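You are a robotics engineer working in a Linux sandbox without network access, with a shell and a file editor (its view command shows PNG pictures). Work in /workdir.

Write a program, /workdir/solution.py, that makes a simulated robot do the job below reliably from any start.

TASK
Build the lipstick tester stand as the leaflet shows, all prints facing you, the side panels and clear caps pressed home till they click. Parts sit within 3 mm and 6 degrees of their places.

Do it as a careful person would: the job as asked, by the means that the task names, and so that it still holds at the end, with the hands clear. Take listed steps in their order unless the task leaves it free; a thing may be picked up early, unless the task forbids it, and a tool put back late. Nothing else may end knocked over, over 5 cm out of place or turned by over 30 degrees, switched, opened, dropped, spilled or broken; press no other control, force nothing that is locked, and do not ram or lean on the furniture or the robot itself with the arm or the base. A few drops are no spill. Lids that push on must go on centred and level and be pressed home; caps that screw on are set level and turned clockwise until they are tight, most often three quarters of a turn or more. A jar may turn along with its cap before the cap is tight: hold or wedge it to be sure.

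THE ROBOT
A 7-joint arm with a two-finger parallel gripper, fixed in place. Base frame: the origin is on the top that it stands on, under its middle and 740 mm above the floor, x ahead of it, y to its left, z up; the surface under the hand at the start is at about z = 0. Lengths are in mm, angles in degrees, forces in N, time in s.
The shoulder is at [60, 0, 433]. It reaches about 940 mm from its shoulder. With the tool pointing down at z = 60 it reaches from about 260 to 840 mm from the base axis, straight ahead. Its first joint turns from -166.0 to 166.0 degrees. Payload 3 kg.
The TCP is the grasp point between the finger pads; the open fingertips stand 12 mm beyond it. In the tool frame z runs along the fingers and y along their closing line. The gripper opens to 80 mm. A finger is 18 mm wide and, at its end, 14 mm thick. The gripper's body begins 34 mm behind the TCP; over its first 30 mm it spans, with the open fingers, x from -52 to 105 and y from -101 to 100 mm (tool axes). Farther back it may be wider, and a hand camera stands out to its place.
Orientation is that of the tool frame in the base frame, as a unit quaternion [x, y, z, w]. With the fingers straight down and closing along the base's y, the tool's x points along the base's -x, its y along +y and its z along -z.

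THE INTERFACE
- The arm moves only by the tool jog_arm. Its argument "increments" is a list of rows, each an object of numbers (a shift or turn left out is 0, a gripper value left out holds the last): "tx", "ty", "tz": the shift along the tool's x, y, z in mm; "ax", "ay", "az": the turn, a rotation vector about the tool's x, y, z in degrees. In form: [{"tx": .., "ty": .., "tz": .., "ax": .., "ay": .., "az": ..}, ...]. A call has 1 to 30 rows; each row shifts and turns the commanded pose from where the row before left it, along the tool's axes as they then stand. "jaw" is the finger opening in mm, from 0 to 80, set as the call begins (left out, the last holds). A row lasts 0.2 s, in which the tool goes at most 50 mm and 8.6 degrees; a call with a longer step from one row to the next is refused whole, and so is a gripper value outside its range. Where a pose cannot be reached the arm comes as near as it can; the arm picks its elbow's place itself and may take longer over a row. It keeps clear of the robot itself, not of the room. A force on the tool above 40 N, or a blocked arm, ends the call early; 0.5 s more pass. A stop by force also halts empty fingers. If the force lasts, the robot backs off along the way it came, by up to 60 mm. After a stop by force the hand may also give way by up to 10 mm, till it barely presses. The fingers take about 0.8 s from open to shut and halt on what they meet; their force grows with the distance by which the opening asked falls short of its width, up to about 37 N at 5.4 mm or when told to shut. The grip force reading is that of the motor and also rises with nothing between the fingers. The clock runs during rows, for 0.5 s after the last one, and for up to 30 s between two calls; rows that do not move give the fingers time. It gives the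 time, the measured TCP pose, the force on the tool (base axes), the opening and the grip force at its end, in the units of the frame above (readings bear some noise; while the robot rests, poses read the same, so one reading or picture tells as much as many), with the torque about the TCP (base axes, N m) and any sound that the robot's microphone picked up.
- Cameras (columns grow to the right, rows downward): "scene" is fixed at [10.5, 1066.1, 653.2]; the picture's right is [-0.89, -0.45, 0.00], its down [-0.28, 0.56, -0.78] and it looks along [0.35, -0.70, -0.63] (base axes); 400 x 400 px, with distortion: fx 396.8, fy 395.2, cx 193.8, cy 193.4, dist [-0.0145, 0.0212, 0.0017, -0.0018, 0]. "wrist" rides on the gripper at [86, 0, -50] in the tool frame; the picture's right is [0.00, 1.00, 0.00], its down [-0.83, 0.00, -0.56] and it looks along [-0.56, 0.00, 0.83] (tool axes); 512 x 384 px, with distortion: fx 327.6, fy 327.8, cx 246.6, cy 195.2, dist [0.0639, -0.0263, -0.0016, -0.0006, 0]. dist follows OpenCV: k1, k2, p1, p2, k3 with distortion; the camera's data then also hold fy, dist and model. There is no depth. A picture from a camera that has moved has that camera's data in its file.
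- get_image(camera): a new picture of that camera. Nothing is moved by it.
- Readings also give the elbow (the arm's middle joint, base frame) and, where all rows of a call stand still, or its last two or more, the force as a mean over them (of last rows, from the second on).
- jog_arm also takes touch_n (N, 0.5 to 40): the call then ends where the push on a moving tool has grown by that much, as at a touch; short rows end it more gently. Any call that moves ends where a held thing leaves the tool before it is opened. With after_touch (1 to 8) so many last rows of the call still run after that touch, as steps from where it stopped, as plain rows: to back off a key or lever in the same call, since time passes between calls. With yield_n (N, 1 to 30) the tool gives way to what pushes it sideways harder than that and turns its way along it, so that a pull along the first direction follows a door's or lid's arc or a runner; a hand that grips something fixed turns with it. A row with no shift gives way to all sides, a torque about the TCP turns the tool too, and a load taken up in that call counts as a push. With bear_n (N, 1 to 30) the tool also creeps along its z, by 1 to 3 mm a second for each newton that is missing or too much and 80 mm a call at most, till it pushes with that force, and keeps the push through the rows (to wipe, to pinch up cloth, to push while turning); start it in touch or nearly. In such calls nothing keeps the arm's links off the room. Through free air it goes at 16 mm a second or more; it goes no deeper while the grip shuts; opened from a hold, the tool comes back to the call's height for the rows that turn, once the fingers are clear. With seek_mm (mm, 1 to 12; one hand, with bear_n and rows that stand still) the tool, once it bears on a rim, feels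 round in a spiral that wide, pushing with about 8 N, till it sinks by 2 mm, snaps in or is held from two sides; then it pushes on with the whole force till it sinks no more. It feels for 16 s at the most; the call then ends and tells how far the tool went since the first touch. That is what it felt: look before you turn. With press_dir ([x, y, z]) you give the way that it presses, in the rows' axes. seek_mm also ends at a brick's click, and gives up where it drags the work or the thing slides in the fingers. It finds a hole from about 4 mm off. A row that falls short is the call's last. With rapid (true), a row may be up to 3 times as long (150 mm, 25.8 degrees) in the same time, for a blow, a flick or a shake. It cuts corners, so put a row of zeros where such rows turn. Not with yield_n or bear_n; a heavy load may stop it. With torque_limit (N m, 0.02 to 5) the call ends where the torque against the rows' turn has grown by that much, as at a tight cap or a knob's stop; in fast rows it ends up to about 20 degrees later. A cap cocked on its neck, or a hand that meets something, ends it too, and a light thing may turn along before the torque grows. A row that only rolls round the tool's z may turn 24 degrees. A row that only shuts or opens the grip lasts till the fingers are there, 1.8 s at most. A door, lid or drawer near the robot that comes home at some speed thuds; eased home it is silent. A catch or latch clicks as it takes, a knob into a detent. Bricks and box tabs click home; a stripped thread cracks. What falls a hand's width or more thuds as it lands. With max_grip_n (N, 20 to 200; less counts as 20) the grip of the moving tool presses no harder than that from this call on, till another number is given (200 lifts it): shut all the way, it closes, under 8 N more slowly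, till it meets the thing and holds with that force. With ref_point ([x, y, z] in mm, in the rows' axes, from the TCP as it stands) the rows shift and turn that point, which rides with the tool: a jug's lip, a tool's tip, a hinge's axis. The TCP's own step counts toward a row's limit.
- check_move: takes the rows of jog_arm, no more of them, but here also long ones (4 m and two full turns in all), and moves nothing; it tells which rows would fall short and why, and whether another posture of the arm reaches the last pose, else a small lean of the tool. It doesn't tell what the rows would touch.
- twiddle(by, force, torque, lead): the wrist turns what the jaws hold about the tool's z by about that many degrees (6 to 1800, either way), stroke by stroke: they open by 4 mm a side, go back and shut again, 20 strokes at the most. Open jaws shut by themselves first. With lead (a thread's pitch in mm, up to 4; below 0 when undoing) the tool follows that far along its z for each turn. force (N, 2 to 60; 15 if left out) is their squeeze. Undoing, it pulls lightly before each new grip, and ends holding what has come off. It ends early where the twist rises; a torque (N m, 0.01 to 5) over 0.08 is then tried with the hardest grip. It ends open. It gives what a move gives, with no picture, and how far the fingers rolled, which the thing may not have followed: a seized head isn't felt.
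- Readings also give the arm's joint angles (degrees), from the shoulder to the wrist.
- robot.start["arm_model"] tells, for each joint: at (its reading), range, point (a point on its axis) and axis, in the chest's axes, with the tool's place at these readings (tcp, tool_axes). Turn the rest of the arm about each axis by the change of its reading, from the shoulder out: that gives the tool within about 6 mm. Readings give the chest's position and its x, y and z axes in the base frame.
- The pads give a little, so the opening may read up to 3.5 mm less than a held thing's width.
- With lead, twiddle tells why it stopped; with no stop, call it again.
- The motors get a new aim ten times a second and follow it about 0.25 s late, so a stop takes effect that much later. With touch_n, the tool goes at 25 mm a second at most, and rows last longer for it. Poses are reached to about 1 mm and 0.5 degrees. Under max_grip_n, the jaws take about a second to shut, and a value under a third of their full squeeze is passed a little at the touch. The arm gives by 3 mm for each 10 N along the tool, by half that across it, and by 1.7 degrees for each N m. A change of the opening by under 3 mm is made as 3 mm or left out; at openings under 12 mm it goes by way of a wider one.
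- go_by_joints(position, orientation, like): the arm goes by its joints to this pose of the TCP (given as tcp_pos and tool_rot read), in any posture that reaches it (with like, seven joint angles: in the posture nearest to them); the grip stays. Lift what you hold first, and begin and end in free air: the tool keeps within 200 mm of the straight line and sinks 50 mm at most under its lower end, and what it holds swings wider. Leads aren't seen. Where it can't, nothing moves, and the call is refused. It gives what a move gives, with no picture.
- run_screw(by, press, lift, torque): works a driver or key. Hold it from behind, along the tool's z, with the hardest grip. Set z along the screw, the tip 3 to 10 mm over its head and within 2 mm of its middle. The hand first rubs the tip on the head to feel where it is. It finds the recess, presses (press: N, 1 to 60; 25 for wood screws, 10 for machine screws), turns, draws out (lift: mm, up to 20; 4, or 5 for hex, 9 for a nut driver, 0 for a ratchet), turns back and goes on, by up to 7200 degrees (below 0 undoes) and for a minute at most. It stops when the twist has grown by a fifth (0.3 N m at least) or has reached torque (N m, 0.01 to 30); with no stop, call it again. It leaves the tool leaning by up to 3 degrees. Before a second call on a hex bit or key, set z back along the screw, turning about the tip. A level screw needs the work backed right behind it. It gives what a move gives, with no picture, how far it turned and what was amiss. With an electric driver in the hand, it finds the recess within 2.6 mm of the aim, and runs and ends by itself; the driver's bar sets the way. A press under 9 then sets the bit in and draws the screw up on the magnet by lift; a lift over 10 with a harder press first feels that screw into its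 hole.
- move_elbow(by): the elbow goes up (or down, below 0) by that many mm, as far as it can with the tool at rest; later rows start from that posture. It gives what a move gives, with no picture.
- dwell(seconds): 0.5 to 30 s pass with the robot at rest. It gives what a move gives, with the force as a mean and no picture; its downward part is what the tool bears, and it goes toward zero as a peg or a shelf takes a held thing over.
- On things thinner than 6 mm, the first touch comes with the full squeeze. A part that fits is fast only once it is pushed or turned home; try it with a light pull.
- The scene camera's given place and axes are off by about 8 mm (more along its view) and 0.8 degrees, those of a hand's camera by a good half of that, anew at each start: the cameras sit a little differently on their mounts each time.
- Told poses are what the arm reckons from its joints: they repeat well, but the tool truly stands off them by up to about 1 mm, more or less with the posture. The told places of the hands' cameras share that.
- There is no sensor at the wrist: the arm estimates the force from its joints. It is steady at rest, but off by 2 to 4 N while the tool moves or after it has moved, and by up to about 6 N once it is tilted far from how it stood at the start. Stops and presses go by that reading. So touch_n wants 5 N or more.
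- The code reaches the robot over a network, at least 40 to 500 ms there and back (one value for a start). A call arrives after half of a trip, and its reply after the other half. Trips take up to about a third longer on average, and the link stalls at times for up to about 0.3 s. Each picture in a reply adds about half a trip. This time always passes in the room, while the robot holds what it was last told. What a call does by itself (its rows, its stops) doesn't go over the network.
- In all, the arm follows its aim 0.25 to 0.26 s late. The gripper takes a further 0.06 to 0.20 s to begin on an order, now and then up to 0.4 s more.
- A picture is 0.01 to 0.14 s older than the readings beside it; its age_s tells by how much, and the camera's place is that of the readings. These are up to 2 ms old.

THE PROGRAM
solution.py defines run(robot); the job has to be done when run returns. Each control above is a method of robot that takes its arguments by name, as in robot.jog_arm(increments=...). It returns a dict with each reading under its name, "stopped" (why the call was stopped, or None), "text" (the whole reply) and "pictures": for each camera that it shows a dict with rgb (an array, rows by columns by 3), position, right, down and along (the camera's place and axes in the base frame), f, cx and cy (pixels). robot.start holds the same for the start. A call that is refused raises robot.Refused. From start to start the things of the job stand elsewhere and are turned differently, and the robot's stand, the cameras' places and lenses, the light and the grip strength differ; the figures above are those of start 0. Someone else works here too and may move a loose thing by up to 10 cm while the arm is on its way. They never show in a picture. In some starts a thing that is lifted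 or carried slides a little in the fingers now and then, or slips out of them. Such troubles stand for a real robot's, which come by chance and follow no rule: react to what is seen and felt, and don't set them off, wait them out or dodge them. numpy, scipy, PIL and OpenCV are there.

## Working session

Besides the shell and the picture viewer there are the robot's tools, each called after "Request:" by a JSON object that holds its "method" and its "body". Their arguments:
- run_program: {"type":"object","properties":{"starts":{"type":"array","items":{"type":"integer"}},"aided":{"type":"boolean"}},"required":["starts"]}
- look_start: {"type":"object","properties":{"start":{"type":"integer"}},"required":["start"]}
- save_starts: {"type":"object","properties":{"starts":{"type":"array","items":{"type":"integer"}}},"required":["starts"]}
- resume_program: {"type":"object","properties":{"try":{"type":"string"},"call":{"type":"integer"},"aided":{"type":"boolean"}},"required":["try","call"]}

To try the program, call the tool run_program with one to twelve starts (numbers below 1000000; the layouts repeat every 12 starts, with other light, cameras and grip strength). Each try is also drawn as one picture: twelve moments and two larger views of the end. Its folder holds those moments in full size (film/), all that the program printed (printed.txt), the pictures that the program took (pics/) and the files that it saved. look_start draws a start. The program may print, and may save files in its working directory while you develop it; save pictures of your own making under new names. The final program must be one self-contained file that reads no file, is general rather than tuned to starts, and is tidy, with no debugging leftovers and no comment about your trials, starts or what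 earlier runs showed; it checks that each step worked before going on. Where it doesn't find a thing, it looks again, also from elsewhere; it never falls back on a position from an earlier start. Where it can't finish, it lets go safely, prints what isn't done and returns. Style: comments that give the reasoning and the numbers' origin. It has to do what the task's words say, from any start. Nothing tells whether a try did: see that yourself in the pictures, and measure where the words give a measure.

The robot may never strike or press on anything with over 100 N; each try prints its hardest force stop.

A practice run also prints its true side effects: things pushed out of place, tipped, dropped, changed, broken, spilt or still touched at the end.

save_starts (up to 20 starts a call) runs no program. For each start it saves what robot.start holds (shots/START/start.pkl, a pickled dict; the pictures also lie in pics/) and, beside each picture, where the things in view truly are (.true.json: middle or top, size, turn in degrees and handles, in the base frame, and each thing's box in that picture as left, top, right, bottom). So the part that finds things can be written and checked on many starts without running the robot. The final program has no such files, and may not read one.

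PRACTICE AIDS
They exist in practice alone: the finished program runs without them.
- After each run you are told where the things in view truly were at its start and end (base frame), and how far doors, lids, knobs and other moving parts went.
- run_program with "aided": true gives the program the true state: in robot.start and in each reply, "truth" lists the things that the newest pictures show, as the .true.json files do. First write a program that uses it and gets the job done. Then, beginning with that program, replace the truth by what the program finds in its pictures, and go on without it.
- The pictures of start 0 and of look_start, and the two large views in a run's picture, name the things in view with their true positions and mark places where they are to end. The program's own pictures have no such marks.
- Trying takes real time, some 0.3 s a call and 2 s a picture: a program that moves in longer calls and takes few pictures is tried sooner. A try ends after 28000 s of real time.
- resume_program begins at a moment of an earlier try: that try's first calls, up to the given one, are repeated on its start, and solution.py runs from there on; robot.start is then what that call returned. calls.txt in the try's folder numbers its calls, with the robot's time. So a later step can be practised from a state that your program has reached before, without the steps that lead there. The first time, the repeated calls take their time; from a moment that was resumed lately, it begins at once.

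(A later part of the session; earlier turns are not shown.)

```bash
cd /workdir; cat src/e_scout.py
```

```text
# ------------------------------------------------------------------- looking

SUPPORTS = ('plinth', 'tray', 'rack')
FACING = {'cap': cap_facing, 'white': bar_facing, 'grey': bar_facing, 'panel': panel_facing}
# The kit; big things come first, since what they cover is left out of later searches.
KIT = ('card', 'panel', 'panel', 'tray', 'white', 'grey', 'pot', 'peony', 'coral', 'ruby', 'violet', 'cocoa', 'sand',
       *['cap'] * 6)
FOUND = 0.16  # share of an outline: true ones get 0.25 to 0.75, chance fits about 0.1


class Scout:
    """Takes the pictures, and keeps the arm's list of things true."""

    def __init__(self, arm):
        self.arm, self.random = arm, arm.random
        self.camera = Camera(arm.robot.start['pictures']['wrist'], arm.pose)
        self.plinth = None
        self.table = np.zeros((0, 2), np.float32)  # the corners of the wood seen so far
        self.ghosts = []  # what was taken for a part, but wasn't there at a close look

    def snap(self):
        return View(self.arm.robot.get_image(camera='wrist')['pictures']['wrist'], self.camera, self.arm.width)

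    def look(self, target, distance, tilts=(0, 25), sides=None, subject=None, unlike=()):
        """Picture a point from about `distance`, tilted from the vertical within
        `tilts`, from one of the headings `sides`. Of many such places the easiest
        is taken that shows the subject and differs from the views `unlike`."""
        arm, draw = self.arm, self.random.uniform
        for slack in (0, 1, 2):
            count = 120
            side = draw(0, 360, count) if sides is None else self.random.choice(sides, count)
            side = side + draw(-15, 15, count) * (1 + slack)
            tilt = draw(tilts[0] - 8 * slack, tilts[1] + 8 * slack, count)
            roll, far = self.random.normal(0, 40 + 30 * slack, count), draw(1, 1.3 + 0.3 * slack, count)
            cameras = np.array([shift(*target) @ hand_down(s + 180, t) @ turn('z', r + 90) @ shift(z=-distance * f)
                                for s, t, r, f in zip(side, tilt, roll, far)])
            tools, eyes = cameras @ inv(self.camera.in_tool), cameras[:, :3, 3]
            q, cost = arm.kin.postures(tools)
            cost += 8 * (far - 1) + np.abs(q - arm.q).max(1) / 60
            for view in unlike:
                cost += 6 * np.exp(-(norm(eyes - view.eye()) / (0.6 * distance)) ** 2)
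            best = [k for k in np.argsort(cost)[:30] if np.isfinite(cost[k])]
            if best:
                best = [k for k, room in zip(best, arm.path_room(q[best])) if room > 20][:12]
            for k in sorted(best, key=lambda k: cost[k] + 15 * self.hidden(subject, eyes[k]))[:2]:
                try:
                    arm.travel(tools[k], q[k])
                except NoWay:
                    continue
                return self.snap()
        raise NoWay('there is no place to look from')

    def hidden(self, thing, eye):
        """The share of a thing that others hide from a point."""
        if thing is None:
            return 0.0
        points = apply(thing.pose, thing.skin(max(thing.solids[0].half) / 1.5))
        nearest = np.min([t.hit(eye, unit(points - eye))[0] for t in self.arm.bodies([thing])], axis=0)
        return np.mean(nearest < norm(points - eye) - 2)

    def spread_table(self, views):
        """Add the wood in the views to the table's outline."""
        cells = np.stack(np.meshgrid(*[np.arange(-1100, 1100, 8.0)] * 2, [0]), -1)[:, :, 0]
        wood = np.max([sample(v.likeness['wood'] * v.clear, v.project(cells)) for v in views], axis=0) > 0.3
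        wood = cv2.morphologyEx(wood.astype(np.uint8), cv2.MORPH_OPEN, np.ones((7, 7))) > 0
        corners = np.vstack([self.table, cells[wood][:, :2].astype(np.float32)])
        self.table = cv2.convexHull(corners)[:, 0] if len(corners) else corners

    def inland(self, points):
        """How far points are inside the table's outline."""
        if len(self.table) < 3:
            return np.full(len(points), -np.inf)
        inward = unit(np.roll(self.table, -1, 0) - self.table)[:, ::-1] * [-1, 1]
        return np.min(points[:, :2] @ inward.T - np.sum(self.table * inward, 1), axis=1)

    def ground(self, points):
        """The height of whatever lies under each point."""
        heights = [t.height * (t.distance(points * (X + Y) + Z) < 0) for t in self.arm.things if t.kind in SUPPORTS]
        return np.max(heights + [np.zeros(len(points))], axis=0)

    def rests(self, kind, fallen):
        """The poses, but for place and heading, in which a thing may stand or have fallen."""
        poses = resting_poses(Thing(kind, shift()))
        usual = {'leaflet': [shift(z=6) @ turn('x', -30)], 'card': [shift(z=4)], 'panel': [shift(z=16)],  # in the rack
                 'cap': poses[1:] * 3 + [shift(), shift(z=5)]}  # or in a hole of the tray
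        if not fallen:
            return np.array(usual.get(kind, [shift()]))
        levels = [0, 0] + [t.height for t in self.arm.things if t.kind in SUPPORTS]
        return np.array([raised(pose, level) for pose in poses for level in levels] + usual.get(kind, []))

    def leeway(self, thing):
        """The directions in which a thing's pose is open, and the frame that they are in."""
        if thing.kind == 'card' and not thing.askew:  # it may lean a little about its foot
            return np.array([1, 0.3, 0, 3, 0, 0.3] if thing.seat else [4, 4, 0, 1, 0, 4]), thing.pose
        spins = not thing.round or abs(thing.pose[2, 2]) < 0.9
        return np.array([4, 4, 4, 6, 6, 6] if thing.askew else [4, 4, 0, 0, 0, 6 * spins]), shift(*thing.middle())

    def refine(self, thing, views):
        return fit(thing, views, self.arm.bodies(), *self.leeway(thing))

    def search(self, kind, views, rests, askew=False, near=None, least=0.0):
        """The likeliest thing of a kind that is not yet known, and the share of its outline.
        It is rated by outline and colour, and has to beat `least`."""
        known, solid = self.arm.bodies(), [t for t in self.arm.obstacles() if t.kind != 'unseen']
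        ghosts = [t for t in self.ghosts if t.kind == kind]
        matcher = Matcher(kind, views, [t for t in known if t.kind not in SUPPORTS] + ghosts)
        corners = matcher.thing.skin(1e3)

        def possible(poses):
            middles = apply(poses, Z[None] * matcher.thing.height / 2)[:, 0]
            good = (self.inland(middles) > -25) & (room_around(middles[:, None], solid) > 1)
            if self.plinth:  # the kit's patch, and the 10 cm that a thing may be moved
                good &= (np.abs(apply(inv(self.plinth.pose), middles)[:, :2] - [-40, -90]) < [500, 420]).all(1)
            if near is not None:
                good &= norm((middles - near)[:, :2]) < 150
            lowest = apply(poses, corners)[..., 2].min(1)  # the rack holds a panel 16 mm up
            return poses[good & (lowest > -4) & (lowest < np.maximum(self.ground(middles) + 6 + 75 * askew, 17))]

        poses = possible(matcher.guesses(rests, 20000 if askew else 5000, self.random))
        step = 4 + matcher.thing.solids[0].half.max() / 5
        for count in (40 if askew else 14, 6):
            if len(poses):
                poses = matcher.distinct(poses, matcher.score(poses), count)
            if len(poses):
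                poses = possible(matcher.climb(poses, np.array([step, step, step * askew, 20 * askew, 20 * askew, 20]),
                                               self.random))
        if kind == 'tray' and len(poses):  # its holes match as well one row off, or crosswise
            jumps = [shift(25.75 * i, 25.75 * j) @ turn('z', 90 * (i % 2))
                     for i in range(-4, 5) for j in range(-4, 5) if (i + j) % 2 == 0]
            poses = (poses[:, None] @ np.array(jumps)).reshape(-1, 4, 4)
        best, rating, share = None, least, 0.0
        supports = [t for t in known if t.kind != 'leaflet']  # its pictures of the parts would seem to lie on it
        for pose in matcher.distinct(poses, matcher.score(poses), 4) if len(poses) else []:
            thing = Thing(kind, pose, 1.0)
            thing.askew = askew
            found = fit(thing, views, known, *self.leeway(thing), reaches=(5, 3, 2, 1.5))
            new, points = found ** 2 * matcher.score(thing.pose[None])[0], apply(thing.pose, thing.skin(8))
            afloat = askew and min(points[:, 2].min(), room_around(points[None], supports)[0]) > 6
            if new > rating and not afloat:
                best, rating, share = thing, new, found
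        return best, share

    def calibrate(self, plinth, views):
        """Fit the camera's seat on its mount (off by some 5 mm and half a degree) along with the plinth."""
        return fit(plinth, views, self.arm.bodies(), [10, 10, 0, 0, 0, 4], plinth.pose,
                   reaches=(10, 8, 6, 4, 3, 2, 1.5, 1.5), slant_leeway=[5, 5, 5, 0.5, 0.5, 0.5])

    def find_plinth(self):
        """Look round from high up, beginning where the hand is. The hand keeps
        to the near side of what it looks at, since there is a wall somewhere beyond."""
        views, self.camera.slant = [], np.eye(4)
        for swing in heading(self.arm.pose[:3, 3]) + np.array([0, 35, -35, 70, -70, 15, -15, 105, -105]):
            views.append(self.look(apply(turn('z', swing), [540, 0, 0]), 470, (5, 20), [swing + 180]))
            self.camera.wood = wood_colour(views) if self.camera.wood is None else self.camera.wood
            self.spread_table(views[-1:])
            plinth, share = self.search('plinth', views[-3:], self.rests('plinth', False))
            if share < 0.1:
                continue
            for side in heading(-plinth.middle()) + np.array([-60, 60]):  # glare spoils any single view
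                views.append(self.look(plinth.middle(), 450, (12, 25), [side]))
            plinth, _ = self.search('plinth', views[-3:], self.rests('plinth', False))
            # A black thing of another size fits only with the camera far off its mount.
            if plinth and self.calibrate(plinth, views[-3:]) > 0.35 and norm(self.camera.slant[:3, 3]) < 20:
                if plinth.pose[:2, 1] @ plinth.pose[:2, 3] < 0:  # its front is to the robot
                    plinth.pose = flipped(plinth)
                plinth.margin = 0.0
                return plinth, views[-3:]
            self.camera.slant = np.eye(4)
        raise Trouble('the plinth is not to be seen')

    def overview(self, distance=460, jitter=0):
        """Pictures that cover the kit's patch, each part of it from two places or more."""
        places = np.array([(270, 40), (150, -280), (-110, -300), (-330, -240), (-320, 70), (-60, 90)])
        places = places + self.random.uniform(-jitter, jitter, places.shape)
        views = [self.look(apply(self.plinth.pose, [*place, 0]), distance) for place in places]
        self.spread_table(views)
        return views

    def find_tall_things(self, views, wall):
        """Add the leaflet, the rack with its load, and the keep-outs round the kit's patch."""
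        stand, found = self.plinth.pose, []
        for kind in ('leaflet', 'panel', 'panel'):
            found.append(self.find(kind, views) or self.find(kind, self.overview(jitter=90)))
            if not found[-1]:
                raise Trouble(f'the {kind} is not to be seen')
        leaflet, left, right = sorted(found, key=lambda t: (t.kind, t.middle() @ stand[:3, 0]))
        leaflet.margin = 4.0
        # The rack holds the panels 80 mm apart and the card 107 mm behind them.
        # From above the card is a mere line, so look at its front.
        rack = shift(*(left.middle() + right.middle())[:2] / 2) @ turn('z', heading(right.middle() - left.middle()))
        card = Thing('card', rack @ shift(0, 107, 4), 1.0)
        card.views = views
        for side in heading(-rack[:, 1]) + np.array([-25, 25]):
            views.append(self.look(apply(rack, [0, 50, 60]), 400, (25, 40), [side]))
        if abs(norm(right.middle() - left.middle()) - 80) > 8 or self.refine(card, views[-2:]) < FOUND:
            raise Trouble('the card is not to be seen')
        # The table's left edge is square to the heading in which the wood ends soonest.
        turns = [stand @ turn('z', a) for a in range(165, 196)]
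        ends = [((self.table - stand[:2, 3]) @ T[:2, 0]).max() for T in turns]
        edge, foot = turns[np.argmin(ends)], leaflet.pose[:2, 3]
        wall.pose = shift(*foot) @ turn('z', heading(-edge[:, 0])) @ shift(y=185)
        self.arm.things += [card, Thing('rack', rack), Thing('goods', edge @ shift(min(ends) + 60)),
                            Thing('easel', shift(*foot) @ turn('z', heading(leaflet.pose[:, 0])), 5),
                            Thing('sign', stand @ shift(490, 100))]

    def survey(self):
        """Find the plinth, calibrate the camera on it and find all else."""
        unseen = Thing('unseen', shift(z=285))  # over the leaflet's top
        things = self.arm.things = [t for t in self.arm.things if t.kind in ('mount', 'pole', 'column')] + [unseen]
        self.plinth = None
        self.plinth, views = self.find_plinth()
        wall = Thing('wall', self.plinth.pose @ shift(y=270))  # it is some 350 mm behind, and a little askew
        things += [self.plinth, wall]
        views += self.overview()
        self.find_tall_things(views, wall)
        unseen.pose = shift(z=105)  # over the panels in their rack
        for side in heading(self.plinth.pose[:, 0]) + np.array([-90, 0, 180]):
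            views.append(self.look(self.plinth.middle(), 280, (15, 30), [side], self.plinth))
        self.calibrate(self.plinth, views)
        for thing in things:
            if thing.kind in ('leaflet', 'panel', 'card'):
                self.refresh(thing, views, FOUND)
        for attempt in range(3):
            for kind in dict.fromkeys(KIT):
                while self.missing(kind) and self.find(kind, views, fallen=attempt > 0):
                    pass
            if attempt == 2 or not any(self.missing(kind) for kind in KIT):
                break
            views = self.overview(360, 90)
        things.remove(unseen)

    def missing(self, kind):
        return KIT.count(kind) > sum(t.kind == kind for t in self.arm.things)

    def find(self, kind, views, fallen=False):
        """Add a thing of that kind to the list, if the views show one more."""
        rests = self.rests(kind, fallen)
        least = 0.035 * fallen  # among so many poses some fit by chance; true ones rate 0.06 to 3
        thing, share = self.search(kind, views, rests, least=least)
        for tilt in (6, 20, 60) * fallen:  # it may lie on anything, and lean by about so much
            if share < 0.4:
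                tilts = twists(self.random.normal(0, [0, 0, 0, tilt, tilt, 0], (400, 6)))
                poses = tilts @ self.random.choice(rests, 400)
                poses[:, 2, 3] += self.random.uniform(-15, 90, 400)
                leaning, more = self.search(kind, views, poses, askew=True, least=least)
                if more > share * (1 if thing and thing.askew else 1.3):
                    thing, share = leaning, more
        if share < FOUND:
            return None
        thing.views = views
        self.arm.things.append(thing)
        if kind in SHADES:
            thing.suits = shade_suits(thing, views, self.arm.bodies())
            self.share_out_shades()
        return thing

    def share_out_shades(self):
        """Give the loose lipsticks the shades that suit them best in all, no two the same."""
        lipsticks = [t for t in self.arm.things if t.kind in SHADES]
        suits = [100 * (np.array(SHADES) == t.kind) if t.seat else t.suits for t in lipsticks]
        for lipstick, k in zip(lipsticks, linear_sum_assignment(suits, maximize=True)[1]):
            lipstick.take_for(SHADES[k])

    def find_again(self, kind, places):
        """Look for a thing round the places where it was last, then all over the table."""
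        for place in places:
            views = []
            for _ in range(3):
                views.append(self.look(place * (X + Y), 330, (10, 35), unlike=views))
            thing = self.find(kind, views, fallen=True)
            if thing:
                return thing
        for distance in (460, 360):
            thing = self.find(kind, self.overview(distance, 70), fallen=True)
            if thing:
                return thing
        self.ghosts = []
        raise Trouble(f'the {kind} is not to be seen')

    def inspect(self, thing):
        """Measure a loose thing from close by, and find out which way round it is. Gives the views."""
        distance = 170 + 0.9 * thing.solids[0].half.max() + 70 * (thing.kind == 'card')
        tilts, sides = (15, 35), None
        standing = thing.round and abs(thing.pose[2, 2]) > 0.7  # a cap is hardly ever on its lid
        asks = thing.kind in FACING and not thing.sure and not standing
        if thing.kind == 'card':
            sides = [heading(-thing.pose[:, 1])]
        elif thing.kind == 'panel' or asks:  # a panel shows its steps, a bar its print, a cap its ends
            axis = thing.pose[:3, {'panel': 0, 'cap': 2}.get(thing.kind, 1)]
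            tilts = (42, 52) if thing.kind == 'cap' else (30, 42)
            sides = [heading(axis), heading(-axis)] if abs(axis[2]) < 0.8 else None
        views, before = [], thing.pose
        for _ in range(4):
            try:
                views.append(self.look(thing.middle(), distance, tilts, sides, thing, views))
            except NoWay:
                self.ghosts.append(thing)  # no part lies where the arm can't even look at it
                raise Lost(thing, []) from None
            if self.refine(thing, views) < FOUND:
                thing.pose = before
                if len(views) > 1:
                    if thing.steady:  # it has been taken for a part twice
                        self.ghosts.append(thing)
                    raise Lost(thing)
                continue
            if asks:
                evidence = sum(FACING[thing.kind](thing, v, self.arm.bodies([thing])) for v in views)
                if abs(evidence) < 0.9 and len(views) < 4:
                    continue
                if evidence < 0:
                    thing.pose = flipped(thing)
                    self.refine(thing, views)
                thing.sure, asks = abs(evidence) > 0.5, False
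            if len(views) >= (3 if thing.askew else 1 if thing.round else 2):
                break
        thing.margin = 0.0
        for other in self.arm.obstacles([thing]):  # the hand will pass close to its neighbours
            if other.margin and other.kind in KIT and other.distance(thing.middle()) < 120:
                self.refresh(other, other.views + views)
        return views

    def refresh(self, thing, views, least=0.35):
        """Take a better pose from the views, if they show that share of the outline."""
        before, old = thing.pose, thing.middle()
        share = self.refine(thing, views)
        if share > least + 0.02 * norm(thing.middle() - old):
            return True
        thing.pose = before
        return False

    def check_stand(self, subject=None, unlike=()):
        """Measure the plinth anew, since it is loose; the fitted parts go along. Gives the view."""
        plinth, views = self.plinth, []
        while len(views) < 5:
            front, before = heading(-plinth.pose[:, 1]), plinth.pose
            target = (plinth.middle() + (subject or plinth).middle()) / 2
            views.append(self.look(target, 290 + 30 * len(views), (15, 35), front + np.array([-30, 0, 30]),
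                                   subject, [*unlike, *views]))
            if self.refresh(plinth, views[-1:], 0.4):
                change = untwist(inv(before) @ plinth.pose)
                if norm(change[:2]) < 1.5:  # within the scatter of single views, so average
                    plinth.pose = before @ twist(change / 2)
            elif len(views) > 1:
                fitted = [t for t in self.arm.things if t.seat or t is plinth]
                self.arm.things = [t for t in self.arm.things if t not in fitted]
                moved, share = self.search('plinth', views, self.rests('plinth', False), near=plinth.middle())
                self.arm.things += fitted
                if share < 0.35:
                    continue
                plinth.pose = moved.pose if moved.pose[:2, 0] @ before[:2, 0] > 0 else flipped(moved)
            else:
                continue
            for thing in self.arm.things:
                if thing.seat:
                    thing.pose = plinth.pose @ thing.seat.pose
            return views[-1]
        raise Trouble('the plinth is not to be seen')
```

```bash
cd /workdir; cat src/c_plan.py
```

```text
# ------------------------------------------------------------------ grasping

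# pose: of the tool in the part's frame; width: of the part there; cost: 0 for the
# best hold; slack: how much wider the part is to fingers that come askew.
Grasp = namedtuple('Grasp', 'pose width cost slack', defaults=[0])
# Where the tool is to be, the arm's posture at the start of its last straight
# stretch, that start, and the finger opening that fits in there.
Stance = namedtuple('Stance', 'cost pose q start opening')
NO_STANCE = Stance(np.inf, None, None, None, None)
Way = namedtuple('Way', 'cost grasp stance')


def tip_depth(lean):
    """How far the lowest corner of a leaning finger (18 mm wide) is under the TCP."""
    return 12.7 * abs(np.cos(np.radians(lean))) + 9 * abs(np.sin(np.radians(lean)))


def round_grasps(thing):
    """Side grasps; a lean of 0 is from the part's top. Those near 45 degrees
    suit a part both lying and standing, so they can turn it upright."""
    radius = thing.solids[0].half[0]
    for lean in (0, 10, -10, 20, -20, 30, -30, 38, -38, 45, -45):
        if thing.kind in SHADES:  # by the sleeve, since the palm must clear the tip
            height, width = 37 + tip_depth(lean), 16
        else:
            height, width = thing.height - 14, 2 * radius
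        yield Grasp(shift(z=height) @ hand_down(0, lean), width, (lean / 25) ** 2)
    for lean in (45, 50, 70, 90, -90, -110, -135):
        back = max(0, tip_depth(90 - lean) + 1 - radius) * np.sign(lean)  # tips off the table
        height = {'cap': 28, 'pot': 34}.get(thing.kind, 31) if abs(lean) < 60 else 22
        yield Grasp(shift(-back, 0, height) @ hand_down(0, lean), 2 * radius, 1 + (abs(lean) - 45) / 45)


def awkward_round_grasps(thing, random):
    """Random grasps that come askew, by the ends or with the very fingertips,
    to fetch a part from beside something or from the end of the arm's reach."""
    radius, lipstick, standing = thing.solids[0].half[0], thing.kind in SHADES, abs(thing.pose[2, 2]) > 0.7
    width, side = 16 if lipstick and standing else 2 * radius, resting_poses(thing)[1]
    for yaw, lean, tilt, off in random.uniform([0, -52, -15, 0], [360, 52, 15, 1], (60 if standing else 900, 4)):
        tool = turn('z', yaw) @ turn('x', tilt) @ hand_down(0, lean)
        skew = abs(tilt) if standing else 90 - abs(90 - yaw % 180)
        sin, cos = np.sin(np.radians(skew)), np.cos(np.radians(skew))
        span = min(thing.height * sin + width * cos, (width + 18 * sin) / cos)  # over the ends, or a pad's edges
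        tips = [apply(tool, finger)[:, 2].min() for finger in np.split(fingers(span + 6), 2)]
        cost = 4 + (tilt / 9) ** 2 + 4 * sin * cos
        if standing:
            height = 37 - min(tips) if lipstick else thing.height - 14
            tool = shift(*-off * 12 * tool[:2, 2], height) @ tool
            yield Grasp(tool, width, cost + 3 * off ** 2, 2 * np.ceil((span - width) / 2))
        elif max(tips) - min(tips) < radius - 1 and (skew < 35 or not lipstick):  # its tip is soft
            along = -6 - 12 * off if lipstick else (2 * off - 1) * max(0, 10 - skew / 4)
            tool = shift(along, 0, max(radius, 1.5 - min(tips))) @ tool
            yield Grasp(inv(side) @ tool, width, cost, 2 * np.ceil((span - width) / 2))


def hold_of(grasp):
    """The part's pose in the shut fingers: taken up to 40 degrees askew, it turns square to the pads."""
    hold = inv(grasp.pose)
    if grasp.slack and abs(hold[1, 2]) < 0.65:
        return rigid(Rotation.align_vectors(hold[:3, 2] * (X + Z), hold[:3, 2])[0].as_matrix()) @ hold
    return hold


def flat_grasps(thing):
    """Grasps across the part's thickness, from above."""
    for side in (1, -1):
        for lean in (0, 10, -10, 20, -20, 30, -30):
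            cost = (lean / 20) ** 2
            if thing.kind == 'panel':  # on the tall half, but near the middle
                yield Grasp(shift(0, 9, 56 + abs(lean) / 7) @ hand_down(90 * side, lean), 6, cost)
            elif thing.kind == 'card':  # off the middle, so that the camera sees down one edge
                if lean <= 0:
                    yield Grasp(shift(-28 * side, 0, 182 - lean / 6) @ hand_down(90 - 90 * side, lean), 3, cost)
            elif abs(lean) <= 20:
                for along, tips in ((0, 2), (27, 2), (-27, 2), (0, 9)):  # a shallow hold lifts the palm
                    yield Grasp(shift(along, 0, tip_depth(lean) + tips) @ hand_down(90 - 90 * side, lean),
                                34, cost + abs(along) / 12 + (tips - 2) / 3)


def awkward_flat_grasps(thing, random):
    """Random grasps across any of the boxes that make up a fallen part."""
    down, floor = -thing.pose[2, :3], apply(thing.pose, thing.skin(1e3))[:, 2].min()
    pad = np.array([(x, 0, z) for x in np.arange(-8, 9, 2) for z in np.arange(-7, 12, 2)])  # 4 mm2 a point
    for _ in range(1200):
        solid = thing.solids[random.integers(len(thing.solids))]
        across = np.eye(3)[random.integers(3)] * random.choice([-1, 1])
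        width = 2 * abs(solid.half @ across)
        if width > 64 or abs(down @ across) > 0.75:
            continue
        along = unit(down - (down @ across) * across)
        point = solid.centre + solid.half * random.uniform(-1, 1, 3) * (1 - np.abs(across))
        lean = np.clip(random.normal(0, 50), -45, 45)  # 45 degrees either way stands a flat part up
        tool = rigid(np.c_[np.cross(across, along), across, along], point) @ turn('y', lean)
        hand = np.vstack([fingers(width + 6), fingers(max(width + 12, 14)), HAND])
        sunk = floor + 1.2 - apply(thing.pose @ tool, hand[:2 * len(FINGER)])[:, 2].min()
        tool = tool @ shift(z=-max(sunk, 0) / (down @ tool[:3, 2]))
        area = 4 * np.sum(solid.distance(apply(tool, pad)) < 0)
        way_in = apply(thing.pose @ tool, np.vstack([hand, hand - 15 * Z, hand - 30 * Z]))
        if area > 15 and thing.distance(way_in).min() + thing.margin > 1.5:
            yield Grasp(tool, width, 3 + 100 / area + norm(point - Z * thing.height / 3) / 15)


def grasps_for(thing):
    return list(round_grasps(thing) if thing.round else flat_grasps(thing))


def awkward_grasps_for(thing, random):
    return list((awkward_round_grasps if thing.round else awkward_flat_grasps)(thing, random))


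def resting_poses(thing):
    """The steady poses of a part on the table, its middle over the origin: under four times as high as wide."""
    turns = [('y', 0), ('y', 90)] + [('y', -90), ('x', 90), ('x', -90), ('x', 180)] * (not thing.round)
    poses = [turn(*t) @ shift(z=-thing.height / 2) for t in turns]
    corners = thing.solids[0].skin(1e3) if thing.round else thing.skin(1e3)
    return [raised(pose, -points[:, 2].min()) for pose, points in zip(poses, apply(np.array(poses), corners))
            if np.ptp(points[:, 2]) < 4 * np.ptp(points[:, :2], axis=0).min()]


class Planner:
    """Chooses grasps that have room and can be reached at both ends of a move."""

    def __init__(self, arm, scout):
        self.arm, self.scout = arm, scout

    def stances(self, thing, poses, grasps, rise=None, but=()):
        """For each pose of the thing and each grasp, the best stance. To pick,
        the tool comes along its axis; to set down, from `rise` mm above."""
        index, tools = [], []
        holds = [inv(hold_of(grasp)) if rise else grasp.pose for grasp in grasps]
        for i, pose in enumerate(poses):
            spins = [0]
            if thing.round:  # if it lies, its x axis is spun to point down or up
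                spins = range(0, 360, 15) if abs(pose[2, 2]) > 0.7 else heading(-pose[2]) + np.array([0, 180])
            spun = pose @ np.array([turn('z', spin) for spin in spins])
            for j, hold in enumerate(holds):
                steep = [T for T in spun @ hold if T[2, 2] < -0.6 and (abs(T[2, 1]) < 0.3 or not thing.round)]
                tools += steep
                index += [(i, j)] * len(steep)
        best = [[NO_STANCE] * len(grasps) for _ in poses]
        if not tools:
            return best
        index, tools, kin = np.array(index), np.array(tools), self.arm.kin
        starts = shift(z=rise) @ tools if rise else tools @ shift(z=-55)
        widths = np.array([grasps[j].width + grasps[j].slack for j in index[:, 1]])
        cost, opening = np.full(len(tools), np.inf), widths + 0.0
        for gap, penalty in ((12, 0), (6, 1.5)):  # the fingers open less where it is tight
            for width in set(widths):
                todo = np.nonzero((widths == width) & (cost > penalty) & kin.within(tools))[0]
                room = np.full(len(todo), 12.0)
                for path in (tools, (tools + starts) / 2, starts, raised(tools, 25)):
                    live = room > 1
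                    if live.any():
                        room[live] = np.minimum(room[live], self.arm.hand_room(
                            path[todo[live]], max(width + gap, 14), (thing, *but), 12.0))
                new = np.where(room > 1, ((12 - room) / 3.5) ** 2 + penalty, np.inf)
                opening[todo[new < cost[todo]]] = max(width + gap, 14)
                cost[todo] = np.minimum(cost[todo], new)
        live = np.nonzero(np.isfinite(cost))[0]
        if len(live):
            q, strain = kin.postures(tools[live])
            q_start, fits = kin.solve(starts[live], q)
            fits &= np.isfinite(strain) & (np.abs(q_start - q).max(1) < 40)
            fits &= np.minimum(self.arm.link_room(q), self.arm.link_room(q_start)) > 8
            total = cost[live] + (strain + kin.strain(q_start)) / 2
            for k in np.nonzero(fits)[0]:
                n = live[k]
                i, j = index[n]
                if total[k] < best[i][j].cost:
                    best[i][j] = Stance(total[k], tools[n], q_start[k], starts[n], opening[n])
        return best

    def ways(self, thing, but=()):
        """The ways to pick a thing up, were the things `but` gone; the best first."""
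        ways = []
        for awkward in (False, True):
            if all(way.cost > 9 for way in ways) or not (thing.round or thing.upright()):
                grasps = awkward_grasps_for(thing, self.arm.random) if awkward else grasps_for(thing)
                stances = self.stances(thing, [thing.pose], grasps, but=but)[0]
                ways += [Way(g.cost + s.cost, g, s) for g, s in zip(grasps, stances) if s is not NO_STANCE]
        return sorted(ways, key=lambda way: way.cost)

    def ease(self, thing, but):
        return min([way.cost for way in self.ways(thing, but)], default=np.inf)

    def spots(self, thing):
        """Free places on the table in front of the stand, the roomiest first."""
        grid = apply(self.scout.plinth.pose, [(x, y, 12) for x in range(-260, 181, 40) for y in range(-390, -119, 30)])
        reach = norm(grid[:, :2] - self.arm.kin.shoulder[:2])
        grid = grid[(reach > 330) & (reach < 640) & (self.scout.inland(grid) > 90)]  # it might roll
        room = room_around(grid[:, None], self.arm.obstacles([thing]), 130.0)
        chosen = []
        for k in np.argsort(-room):
            if all(norm(grid[k] - c) > 70 for c in chosen):
                chosen.append(grid[k])
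        return chosen[:5]

    def rests(self, thing, pose):
        """A resting pose at the free places, turned every way."""
        yaws = [0] if thing.round and pose[2, 2] > 0.9 else range(0, 360, 30)
        rests = np.array([shift(*spot[:2]) @ turn('z', yaw) @ pose for spot in self.spots(thing) for yaw in yaws])
        return rests[room_around(apply(rests, thing.skin()), self.arm.obstacles([thing])) > 25] if len(rests) else []

    def plan(self, thing, seat, rise, but, limit):
        """The way to pick a thing up, and where to set it down: in its seat or,
        if that costs over `limit`, at a place from where it is better to take."""
        ways, choices = self.ways(thing)[:24 if thing.round else None], []
        if limit > 0:
            seated = self.stances(thing, [seat], [way.grasp for way in ways], rise, but)[0]
            choices += [(way.cost + down.cost, way, seat) for way, down in zip(ways, seated)]
        if ways and thing.kind != 'card' and all(cost > limit for cost, _, _ in choices):  # it can't be had flat
            ways = ways[:10] if thing.round else ways[::len(ways) // 40 + 1]
            for pose in resting_poses(thing):
                grasps, rests = grasps_for(thing), self.rests(thing, pose)
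                if not thing.round and pose[2, 2] < 0.9:
                    grasps = awkward_grasps_for(Thing(thing.kind, pose), self.arm.random)
                seated = self.stances(thing, [seat], grasps, rise, but)[0]
                grasps = [g._replace(cost=g.cost + s.cost) for g, s in zip(grasps, seated) if s is not NO_STANCE]
                grasps = sorted(grasps, key=lambda grasp: grasp.cost)[:16]
                for rest, downs, ups in zip(rests, self.stances(thing, rests, [way.grasp for way in ways], 35),
                                            self.stances(thing, rests, grasps)):
                    later = min([40] + [grasp.cost + up.cost for grasp, up in zip(grasps, ups)])
                    choices += [((way.cost + down.cost) / 2 + later + 3, way, rest) for way, down in zip(ways, downs)]
        cost, way, rest = min(choices, key=lambda choice: choice[0], default=(np.inf, None, None))
        if not np.isfinite(cost):
            raise NoWay(f'no grasp of the {thing.kind} has room')
        return way, rest
```

```bash
cd /workdir; cat src/d_eyes.py
```

```text
# ------------------------------------------------------------------ pictures

# Colours relative to the table's wood, which cancels the camera's cast: mean
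# and spread of lightness, warmth and pinkness (see tones_of), measured on
# the parts. A second row is the same stuff in shade or at a glancing angle.
COLOURS = {
    'wood': [(.2, -.04, -.01, .16, .06, .028), (-.25, .07, -.005, .35, .06, .028)],
    'black': [(-1.1, -.255, .025, .28, .05, .025), (-1.2, 0, .02, .4, .12, .04)],
    'white': [(.41, -.295, -.005, .18, .045, .022), (.08, -.23, 0, .2, .04, .02)],
    'grey': [(-.07, -.335, .025, .3, .04, .02)],
    'clear': [(-.02, -.28, -.052, .16, .05, .017), (-.09, -.18, -.033, .17, .05, .017),
              (-.35, -.23, -.012, .17, .05, .014)],  # on the tray
    'pink': [(0, -.18, .105, .26, .06, .03)],
    'gold': [(-.58, .71, -.12, .22, .13, .055), (-.5, .49, -.03, .18, .12, .055)],
    'maroon': [(-.75, .07, .7, .28, .08, .16), (-.8, .16, .42, .3, .07, .16),
               (.1, -.2, .3, .22, .05, .12)],  # under glare
    'teal': [(-.34, -.21, -.21, .25, .075, .05)],
    'violet': [(-.68, -.16, .31, .26, .08, .1), (-.72, -.38, .58, .22, .12, .13)],
    'cocoa': [(-.92, .25, .085, .24, .095, .045)],
    'sand': [(-.14, .07, .05, .17, .045, .02), (-.49, .155, .058, .17, .05, .022)],
    'ruby': [(-.78, .32, .52, .22, .08, .17), (-.6, .26, 1.02, .25, .08, .14)],
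    'coral': [(-.55, .52, .26, .24, .13, .05)],
    'peony': [(-.42, -.035, .46, .24, .065, .1), (-.2, -.15, .58, .22, .06, .07)],
}


def tones_of(picture, wood):
    """Lightness, warmth and pinkness, as logarithms. Warmth runs from white to the wood's hue."""
    rgb = picture / wood + 0.06
    r, g, b = np.log(rgb).transpose(2, 0, 1)
    r = np.where(picture[..., 0] > 245, np.maximum(r, g + 0.55 * (g - b)), r)  # red is first to saturate
    return np.log(rgb.mean(2)), 0.5 * (r - g) + 0.87 * (g - b), 0.87 * (r - g) - 0.5 * (g - b)


def frame_of(picture):
    axes = np.array([picture['right'], picture['down'], picture['along']]).T
    return rigid(Rotation.from_matrix(axes).as_matrix(), picture['position'])


class Camera:
    """What is known of the hand camera."""

    def __init__(self, picture, tool):
        self.in_tool = inv(tool) @ frame_of(picture)
        self.slant = np.eye(4)  # how it truly sits, from where it is told to
        self.wood = None  # the table's colour as it sees it


class View:
    """A picture of the hand camera, freed of its distortion."""

    def __init__(self, picture, camera, opening):
        self.camera, self.told = camera, frame_of(picture)
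        self.focal = np.array([picture['f'], picture['fy']])
        self.centre = np.array([picture['cx'], picture['cy']])
        K = np.vstack([np.c_[np.diag(self.focal), self.centre], [0, 0, 1]])
        size = picture['rgb'].shape[1::-1]
        x, y = cv2.initUndistortRectifyMap(K, np.array(picture['dist']), None, K, size, cv2.CV_32F)
        self.rgb = cv2.remap(picture['rgb'].astype(np.float32), x, y, cv2.INTER_CUBIC).clip(0, 255)
        hidden = ((x < 1) | (y < 1) | (x > size[0] - 2) | (y > size[1] - 2)).astype(np.uint8)
        for finger in np.split(fingers(opening), 2):
            for part in (finger[finger[:, 2] > -15], finger[finger[:, 2] < -7]):
                self.paint(hidden, apply(self.told @ inv(camera.in_tool), part))
        self.clear = 1 - cv2.dilate(hidden, np.ones((7, 7))).astype(np.float32)

    def pose(self):
        return self.told @ self.camera.slant

    def eye(self):
        return self.pose()[:3, 3]

    def project(self, points):
        local = apply(inv(self.pose()), points)
        return local[..., :2] / np.maximum(local[..., 2:], 1e-3) * self.focal + self.centre

    def rays(self, pixels):
        flat = (pixels - self.centre) / self.focal
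        return unit(np.concatenate([flat, np.ones_like(flat[..., :1])], -1)) @ self.pose()[:3, :3].T

    def paint(self, mask, points):
        """Mark the pixels that a convex body covers."""
        points = points[apply(inv(self.pose()), points)[:, 2] > 20]
        if len(points):
            cv2.fillConvexPoly(mask, cv2.convexHull(self.project(points).round().astype(np.int32)), 1)

    def uncovered(self, things):
        """1 where neither the fingers nor any of the things fill the picture."""
        mask = np.zeros(self.clear.shape, np.uint8)
        for thing in things:
            for solid in thing.solids:
                self.paint(mask, apply(thing.pose, solid.skin(50)))
        return self.clear * (1 - cv2.dilate(mask, np.ones((5, 5))))

    @cached_property
    def tones(self):
        """The camera sets its exposure anew for each picture, so the wood in it is the measure of lightness."""
        smooth = cv2.GaussianBlur(self.rgb, None, 0.7)
        light, warm, pink = tones_of(smooth[::4, ::4], self.camera.wood)
        wood = light[(abs(warm) < 0.13) & (abs(pink) < 0.04) & (light > -0.7)]
        exposure = np.percentile(wood, 60) - 0.09 if len(wood) > 0.02 * light.size else 0.0
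        return tones_of(smooth, self.camera.wood * np.exp(exposure))

    @cached_property
    def likeness(self):
        """For each colour, how well each pixel suits it beside the one that suits best."""
        tones = self.tones
        density = {name: sum(np.exp(-0.5 * sum(((t - m) / s) ** 2 for t, m, s in zip(tones, row, row[3:])))
                             / (row[3] * row[4] * row[5]) for row in rows) for name, rows in COLOURS.items()}
        best = np.max([*density.values(), 2 * density['wood']], axis=0) + 1
        likeness = {name: d / best for name, d in density.items()}
        likeness['brown'] = np.maximum(likeness['cocoa'], likeness['sand'])
        likeness['hole'] = np.clip((cv2.blur(tones[0], (41, 41)) - tones[0]) / 0.3, 0, 1)
        return likeness


def sample(image, pixels):
    """An image's values at any array of pixel positions; zero outside it."""
    flat = pixels.reshape(-1, 2).clip(-9, 9999).astype(np.float32)
    rows = np.resize(flat, (len(flat) // 1000 + 1, 1000, 2))  # remap wants a picture-sized map
    values = cv2.remap(image, rows, None, cv2.INTER_LINEAR)
    return values.reshape(-1, *image.shape[2:])[:len(flat)].reshape(pixels.shape[:-1] + image.shape[2:])


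def wood_colour(views):
    """The median of the pixels that have a hue which wood can have under any cast."""
    rgb = np.vstack([v.rgb[::4, ::4].reshape(-1, 3) for v in views]) + 1
    r, g, b = np.log(rgb).T
    return np.median(rgb[(abs(r - g - 0.19) < 0.12) & (abs(g - b - 0.35) < 0.17) & (rgb[:, 1] > 70)], axis=0)


# ------------------------------------------------------------------- fitting

def outline(thing, view, others):
    """Points of the thing, in its own frame, at which the picture should show
    an edge; with their pixels, the outward normals there and the colour inside."""
    eye = view.eye()
    step = np.clip(norm(thing.middle() - eye) / 70, 1.5, 5)
    edges = [s.edges(apply(inv(thing.pose), eye), step) for s in thing.coloured]
    points, tangents = (np.vstack(a) for a in zip(*edges))
    colours = np.repeat([s.colour for s in thing.coloured], [len(p) for p, _ in edges])
    pixels = view.project(apply(thing.pose, points))
    along = view.project(apply(thing.pose, points + 0.1 * tangents)) - pixels
    normals = unit(along)[:, ::-1] * [1, -1]
    distance = norm(apply(thing.pose, points) - eye)
    names, own = np.array([s.colour for s in thing.looks]), []
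    good = (sample(view.clear, pixels) > 0.99) & (norm(along) * distance > 0.2 * 0.1 * view.focal[0])
    for side in (-1, 1):
        depth, solid = thing.hit(eye, view.rays(pixels + side * 0.6 * normals))
        seen = np.where(np.isfinite(depth), names[solid], '')
        own.append(seen == colours)
        good &= (depth > distance - 6) & (seen != 'any')
    good &= own[0] != own[1]
    for other in others:
        if good.any() and other is not thing:
            good[good] = other.hit(eye, view.rays(pixels[good]))[0] > distance[good] - 1
    normals *= np.where(own[0], 1, -1)[:, None]
    return points[good], pixels[good], normals[good], colours[good]


def find_edges(view, pixels, normals, colours, reach):
    """Along each normal, the offset to the likeliest edge, and the trust in it
    (0 to 1). An edge is a peak of the colour's slope, best with the right
    colour inside and another outside, and within about `reach` pixels."""
    steps = np.arange(-2 * reach - 3, 2 * reach + 3.1, 0.5)
    spots = pixels[:, None] + steps[:, None] * normals[:, None]
    rgb = sample(view.rgb, spots) / view.camera.wood
    slope = gaussian_filter1d(rgb, 1.4, axis=1, order=1)
    slope = norm(slope - 0.7 * slope.mean(2, keepdims=True))  # shadows change lightness more than hue
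    own = np.zeros(slope.shape)
    for colour in set(colours):
        own[colours == colour] = sample(view.likeness[colour], spots[colours == colour])
    own = gaussian_filter1d(own, 1.5, axis=1)
    before, here, after = slope[:, 3:-5], slope[:, 4:-4], slope[:, 5:-3]
    trust = (here >= before) * (here > after) * here / (here + 0.01) * sample(view.clear, spots[:, 4:-4])
    trust *= 0.15 + 0.85 * np.maximum(own[:, :-8] - own[:, 8:], 0)
    offsets = steps[4:-4] + 0.25 * (before - after) / np.minimum(before - 2 * here + after, -1e-9)
    best = np.arange(len(pixels)), np.argmax(trust * np.exp(-0.5 * (steps[4:-4] / reach) ** 2), axis=1)
    return offsets[best] * (trust[best] > 0), trust[best]


def fit(thing, views, others, leeway, frame, reaches=(8, 5, 3, 2, 1.5), slant_leeway=np.zeros(6)):
    """Move the thing till its outline lies on the pictures' edges. `leeway` is how
    far it may be off along and about the axes of `frame`, and `slant_leeway` the
    same for the camera on its mount. Gives the share of the outline that was found."""
    camera, start, slant = views[0].camera, thing.pose, views[0].camera.slant
    leeway = np.r_[leeway, slant_leeway]
    free = np.eye(12)[leeway > 0] * leeway

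    def put(x):
        thing.pose = frame @ twist((x @ free)[:6]) @ inv(frame) @ start
        camera.slant = slant @ twist((x @ free)[6:])

    def misses(x):
        put(x)
        return np.concatenate([np.sum((view.project(apply(thing.pose, points)) - edges) * normals, 1)
                               for view, points, edges, normals, _ in found])

    x = np.zeros(len(free))
    for reach in reaches:
        found = []
        for view in views:
            points, pixels, normals, colours = outline(thing, view, others)
            if len(points):
                offsets, trust = find_edges(view, pixels, normals, colours, reach)
                found.append((view, points, pixels + offsets[:, None] * normals, normals, trust))
        if not found:
            return 0.0
        trust, miss = np.concatenate([f[4] for f in found]), misses(x)
        J = np.array([misses(x + 0.01 * e) - miss for e in np.eye(len(x))]).T * 100
        step = np.zeros(len(x))
        for _ in range(6):  # Cauchy weights let stray edges count for little
            weights = trust / (reach ** 2 + (2.5 * (miss + J @ step)) ** 2) * 1.5
            step = -np.linalg.solve(J.T @ (J * weights[:, None]) + np.eye(len(x)), J.T @ (weights * miss) + x)
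        x += step
        miss = misses(x)
    return np.sum(trust * np.exp(-0.5 * miss ** 2)) / (len(trust) + 10)


def is_seen(points, view, others):
    """For each point, if it is in the picture and neither the fingers nor the others hide it."""
    pixels = view.project(points)
    seen = sample(view.clear, pixels) > 0.99
    for other in others:
        seen &= other.hit(view.eye(), view.rays(pixels))[0] > norm(points - view.eye()) - 2
    return seen


def cap_facing(cap, view, others):
    """Evidence that a lying cap's top is where its pose says, and not its mouth.
    Seen at a slant, a lid is darker than its rim and a mouth lighter, and through
    a mouth the wood looks warmer. The weights are fitted on pictures of caps."""
    eye = apply(inv(cap.pose), view.eye())
    up, a = unit(eye * (X + Y)), np.radians(np.linspace(-45, 45, 13))[:, None]
    near, far = (43.8, 0) if eye[2] > 21.9 else (0, 43.8)
    evidence = -0.38
    for z, side, tone, weight in ((near, 1, 0, -12.7), (far, -1, 1, 18.0), (far, 1, 1, 5.4)):
        arc = side * np.cos(a) * up + np.sin(a) * np.cross(Z, up)
        points = apply(cap.pose, z * Z + np.array([5, 5.8, 6.6, 7.4, 9, 9.5, 10])[:, None, None] * arc)
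        if is_seen(points, view, others).mean() < 0.8:
            return 0.0
        values = sample(view.tones[tone], view.project(points))
        evidence += weight * np.median(values[:4].mean(0) - values[4:].mean(0))  # the median drops highlights
    return evidence * np.sign(near - far)


def bar_facing(bar, view, others):
    """Evidence that a bar's three colour swatches are on its front. Their hue
    differs from the bar's by 0.18 or more; a bare side varies by under 0.05."""
    side = unit(apply(inv(bar.pose), view.eye()))[1]
    points = apply(bar.pose, [[(x + d, 17 * np.sign(side), 9) for d in (-27, -8, 0, 8, 27)] for x in (-55, 0, 55)])
    hues = sample(np.dstack(view.tones[1:]), view.project(points))
    contrast = norm(hues[:, 1:4].mean(1) - hues[:, ::4].mean(1))[is_seen(points, view, others).all(1)]
    if abs(side) < 0.3 or len(contrast) < 2:
        return 0.0
    return -np.sign(side) * (2.0 if np.median(contrast) > 0.1 else -0.6)


def panel_facing(panel, view, others):
    """Evidence that a panel's tall end is where its pose says: more of its outline is found that way."""
    right, wrong = (fit(Thing('panel', pose), [view], others, [2, 2, 0, 0, 0, 2], shift(*panel.middle()), (3, 2, 1.5))
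                    for pose in (panel.pose, flipped(panel)))
    return 10 * (right - wrong)


def shade_suits(lipstick, views, others):
    """For each of the shades, how well it suits a lipstick's base and bullet."""
    points = apply(lipstick.pose, np.vstack([solid.skin(4) for solid in lipstick.solids[::2]]))
    spots = [view.project(points[is_seen(points, view, others)]) for view in views]
    return [np.log(np.concatenate([sample(view.likeness[shade], s) for view, s in zip(views, spots)]) + 0.02).mean()
            for shade in SHADES]


def flipped(thing):
    """The pose that fills the same room the other way round."""
    return thing.pose @ (shift(z=thing.height) @ turn('x', 180) if thing.round else turn('z', 180))


# ----------------------------------------------------------------- searching

class Matcher:
    """Rates poses of a kind of thing by how much of its colours they explain."""

    def __init__(self, kind, views, known):
        self.thing = Thing(kind, shift())
        solids = self.thing.coloured
        step = max(8, np.sqrt(sum(np.prod(np.sort(s.half)[1:]) for s in solids) / 8))
        parts = []
        for solid in solids:
            points, areas = solid.patches(step)
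            bare = np.min([s.distance(points + 0.05 * unit(areas)) for s in self.thing.looks], axis=0) > 0
            bare &= norm(areas) > 5
            parts.append((points[bare], areas[bare], [solid.colour] * bare.sum()))
        self.points, self.areas, self.colours = (np.concatenate(a) for a in zip(*parts))
        self.views = views
        self.evidence = [{colour: self.votes(view, colour) * mask for colour in np.unique(self.colours)}
                         for view, mask in ((view, view.uncovered(known)) for view in views)]

    def votes(self, view, colour):
        """How much each pixel speaks for a colour, or against it."""
        likeness = view.likeness[colour]
        if self.thing.kind in ('cap', 'white', 'grey'):  # a patch far wider than these is the floor or a counter
            half = int(3.6 * self.thing.solids[0].half[1] * view.focal[0] / view.eye()[2])
            likeness = likeness - cv2.medianBlur(np.uint8(255 * likeness), 2 * min(half, 120) + 1) / np.float32(255)
        return likeness - (0.1 if colour == 'gold' else 0.35)  # gold mirrors, so that little of it need look so

    def score(self, poses):
        """The area, as the cameras see it, that has the right colour, less that which hasn't. The
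        measure is the thing's mean silhouette, which is a quarter of its surface."""
        totals = {colour: np.zeros(len(poses)) for colour in self.evidence[0]}
        for view, evidence in zip(self.views, self.evidence):
            shown = np.maximum(unit(apply(inv(poses), view.eye()[None])[:, 0] - self.points.mean(0)) @ self.areas.T, 0)
            pixels = view.project(apply(poses, self.points))
            for colour, image in evidence.items():
                mine = self.colours == colour
                totals[colour] += np.sum(shown[:, mine] * sample(image, pixels[:, mine]), 1)
        if 'gold' in totals:  # a lipstick needs both its colours, for wood in shade looks like sand
            totals = {'both': 2.3 * np.sqrt(np.prod(np.maximum(list(totals.values()), 0), axis=0))}
        return 4 * sum(totals.values()) / norm(self.areas).sum()

    def guesses(self, rests, count, random):
        """Rest poses, turned at random and slid along the table till a patch lies on a pixel of its colour."""
        guesses = []
        for view, evidence in zip(self.views, self.evidence):
            for colour, image in evidence.items():
                pixels = np.argwhere(image > 0.2)[:, ::-1]
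                if len(pixels):
                    n = count // (len(self.views) * len(evidence))
                    rays = view.rays(random.choice(pixels, n) + 0.0)
                    poses = twists(random.uniform(-180, 180, (n, 1)) * np.eye(6)[5]) @ random.choice(rests, n)
                    patch = apply(poses, random.choice(self.points[self.colours == colour], (n, 1)))[:, 0]
                    seen = view.eye() + rays * ((patch[:, 2] - view.eye()[2]) / rays[:, 2])[:, None]
                    poses[:, :3, 3] += seen - patch
                    guesses.append(poses[rays[:, 2] < -0.3])
        return np.concatenate(guesses + [np.zeros((0, 4, 4))])

    def climb(self, poses, leeway, random, rounds=10, tries=30):
        """Improve each pose by random steps, ever smaller, about the thing's middle."""
        for k in range(rounds):
            steps = random.normal(size=(len(poses), tries, 6)) * leeway * 0.75 ** k
            steps[:, 0] = 0
            middles = apply(poses, Z[None] * self.thing.height / 2)
            moves = twists(steps.reshape(-1, 6)).reshape(len(poses), tries, 4, 4)
            moves[..., :3, 3] += middles - (moves[..., :3, :3] @ middles[..., None])[..., 0]
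            trials = moves @ poses[:, None]
            scores = self.score(trials.reshape(-1, 4, 4)).reshape(len(poses), tries)
            poses = trials[np.arange(len(poses)), scores.argmax(1)]
        return poses

    def distinct(self, poses, scores, count):
        """The best poses, leaving out those that are much like a better one."""
        size = self.thing.solids[0].half * (not self.thing.round)
        ends = apply(poses, [size * (X + Y), -size * (X + Y) + self.thing.height * Z])
        free, chosen = scores > 0, []
        while free.any() and len(chosen) < count:
            chosen.append(np.argmax(np.where(free, scores, -1)))
            free &= norm(ends - ends[chosen[-1]]).max(1) > 18 + size.max() / 4
        return poses[chosen]
```

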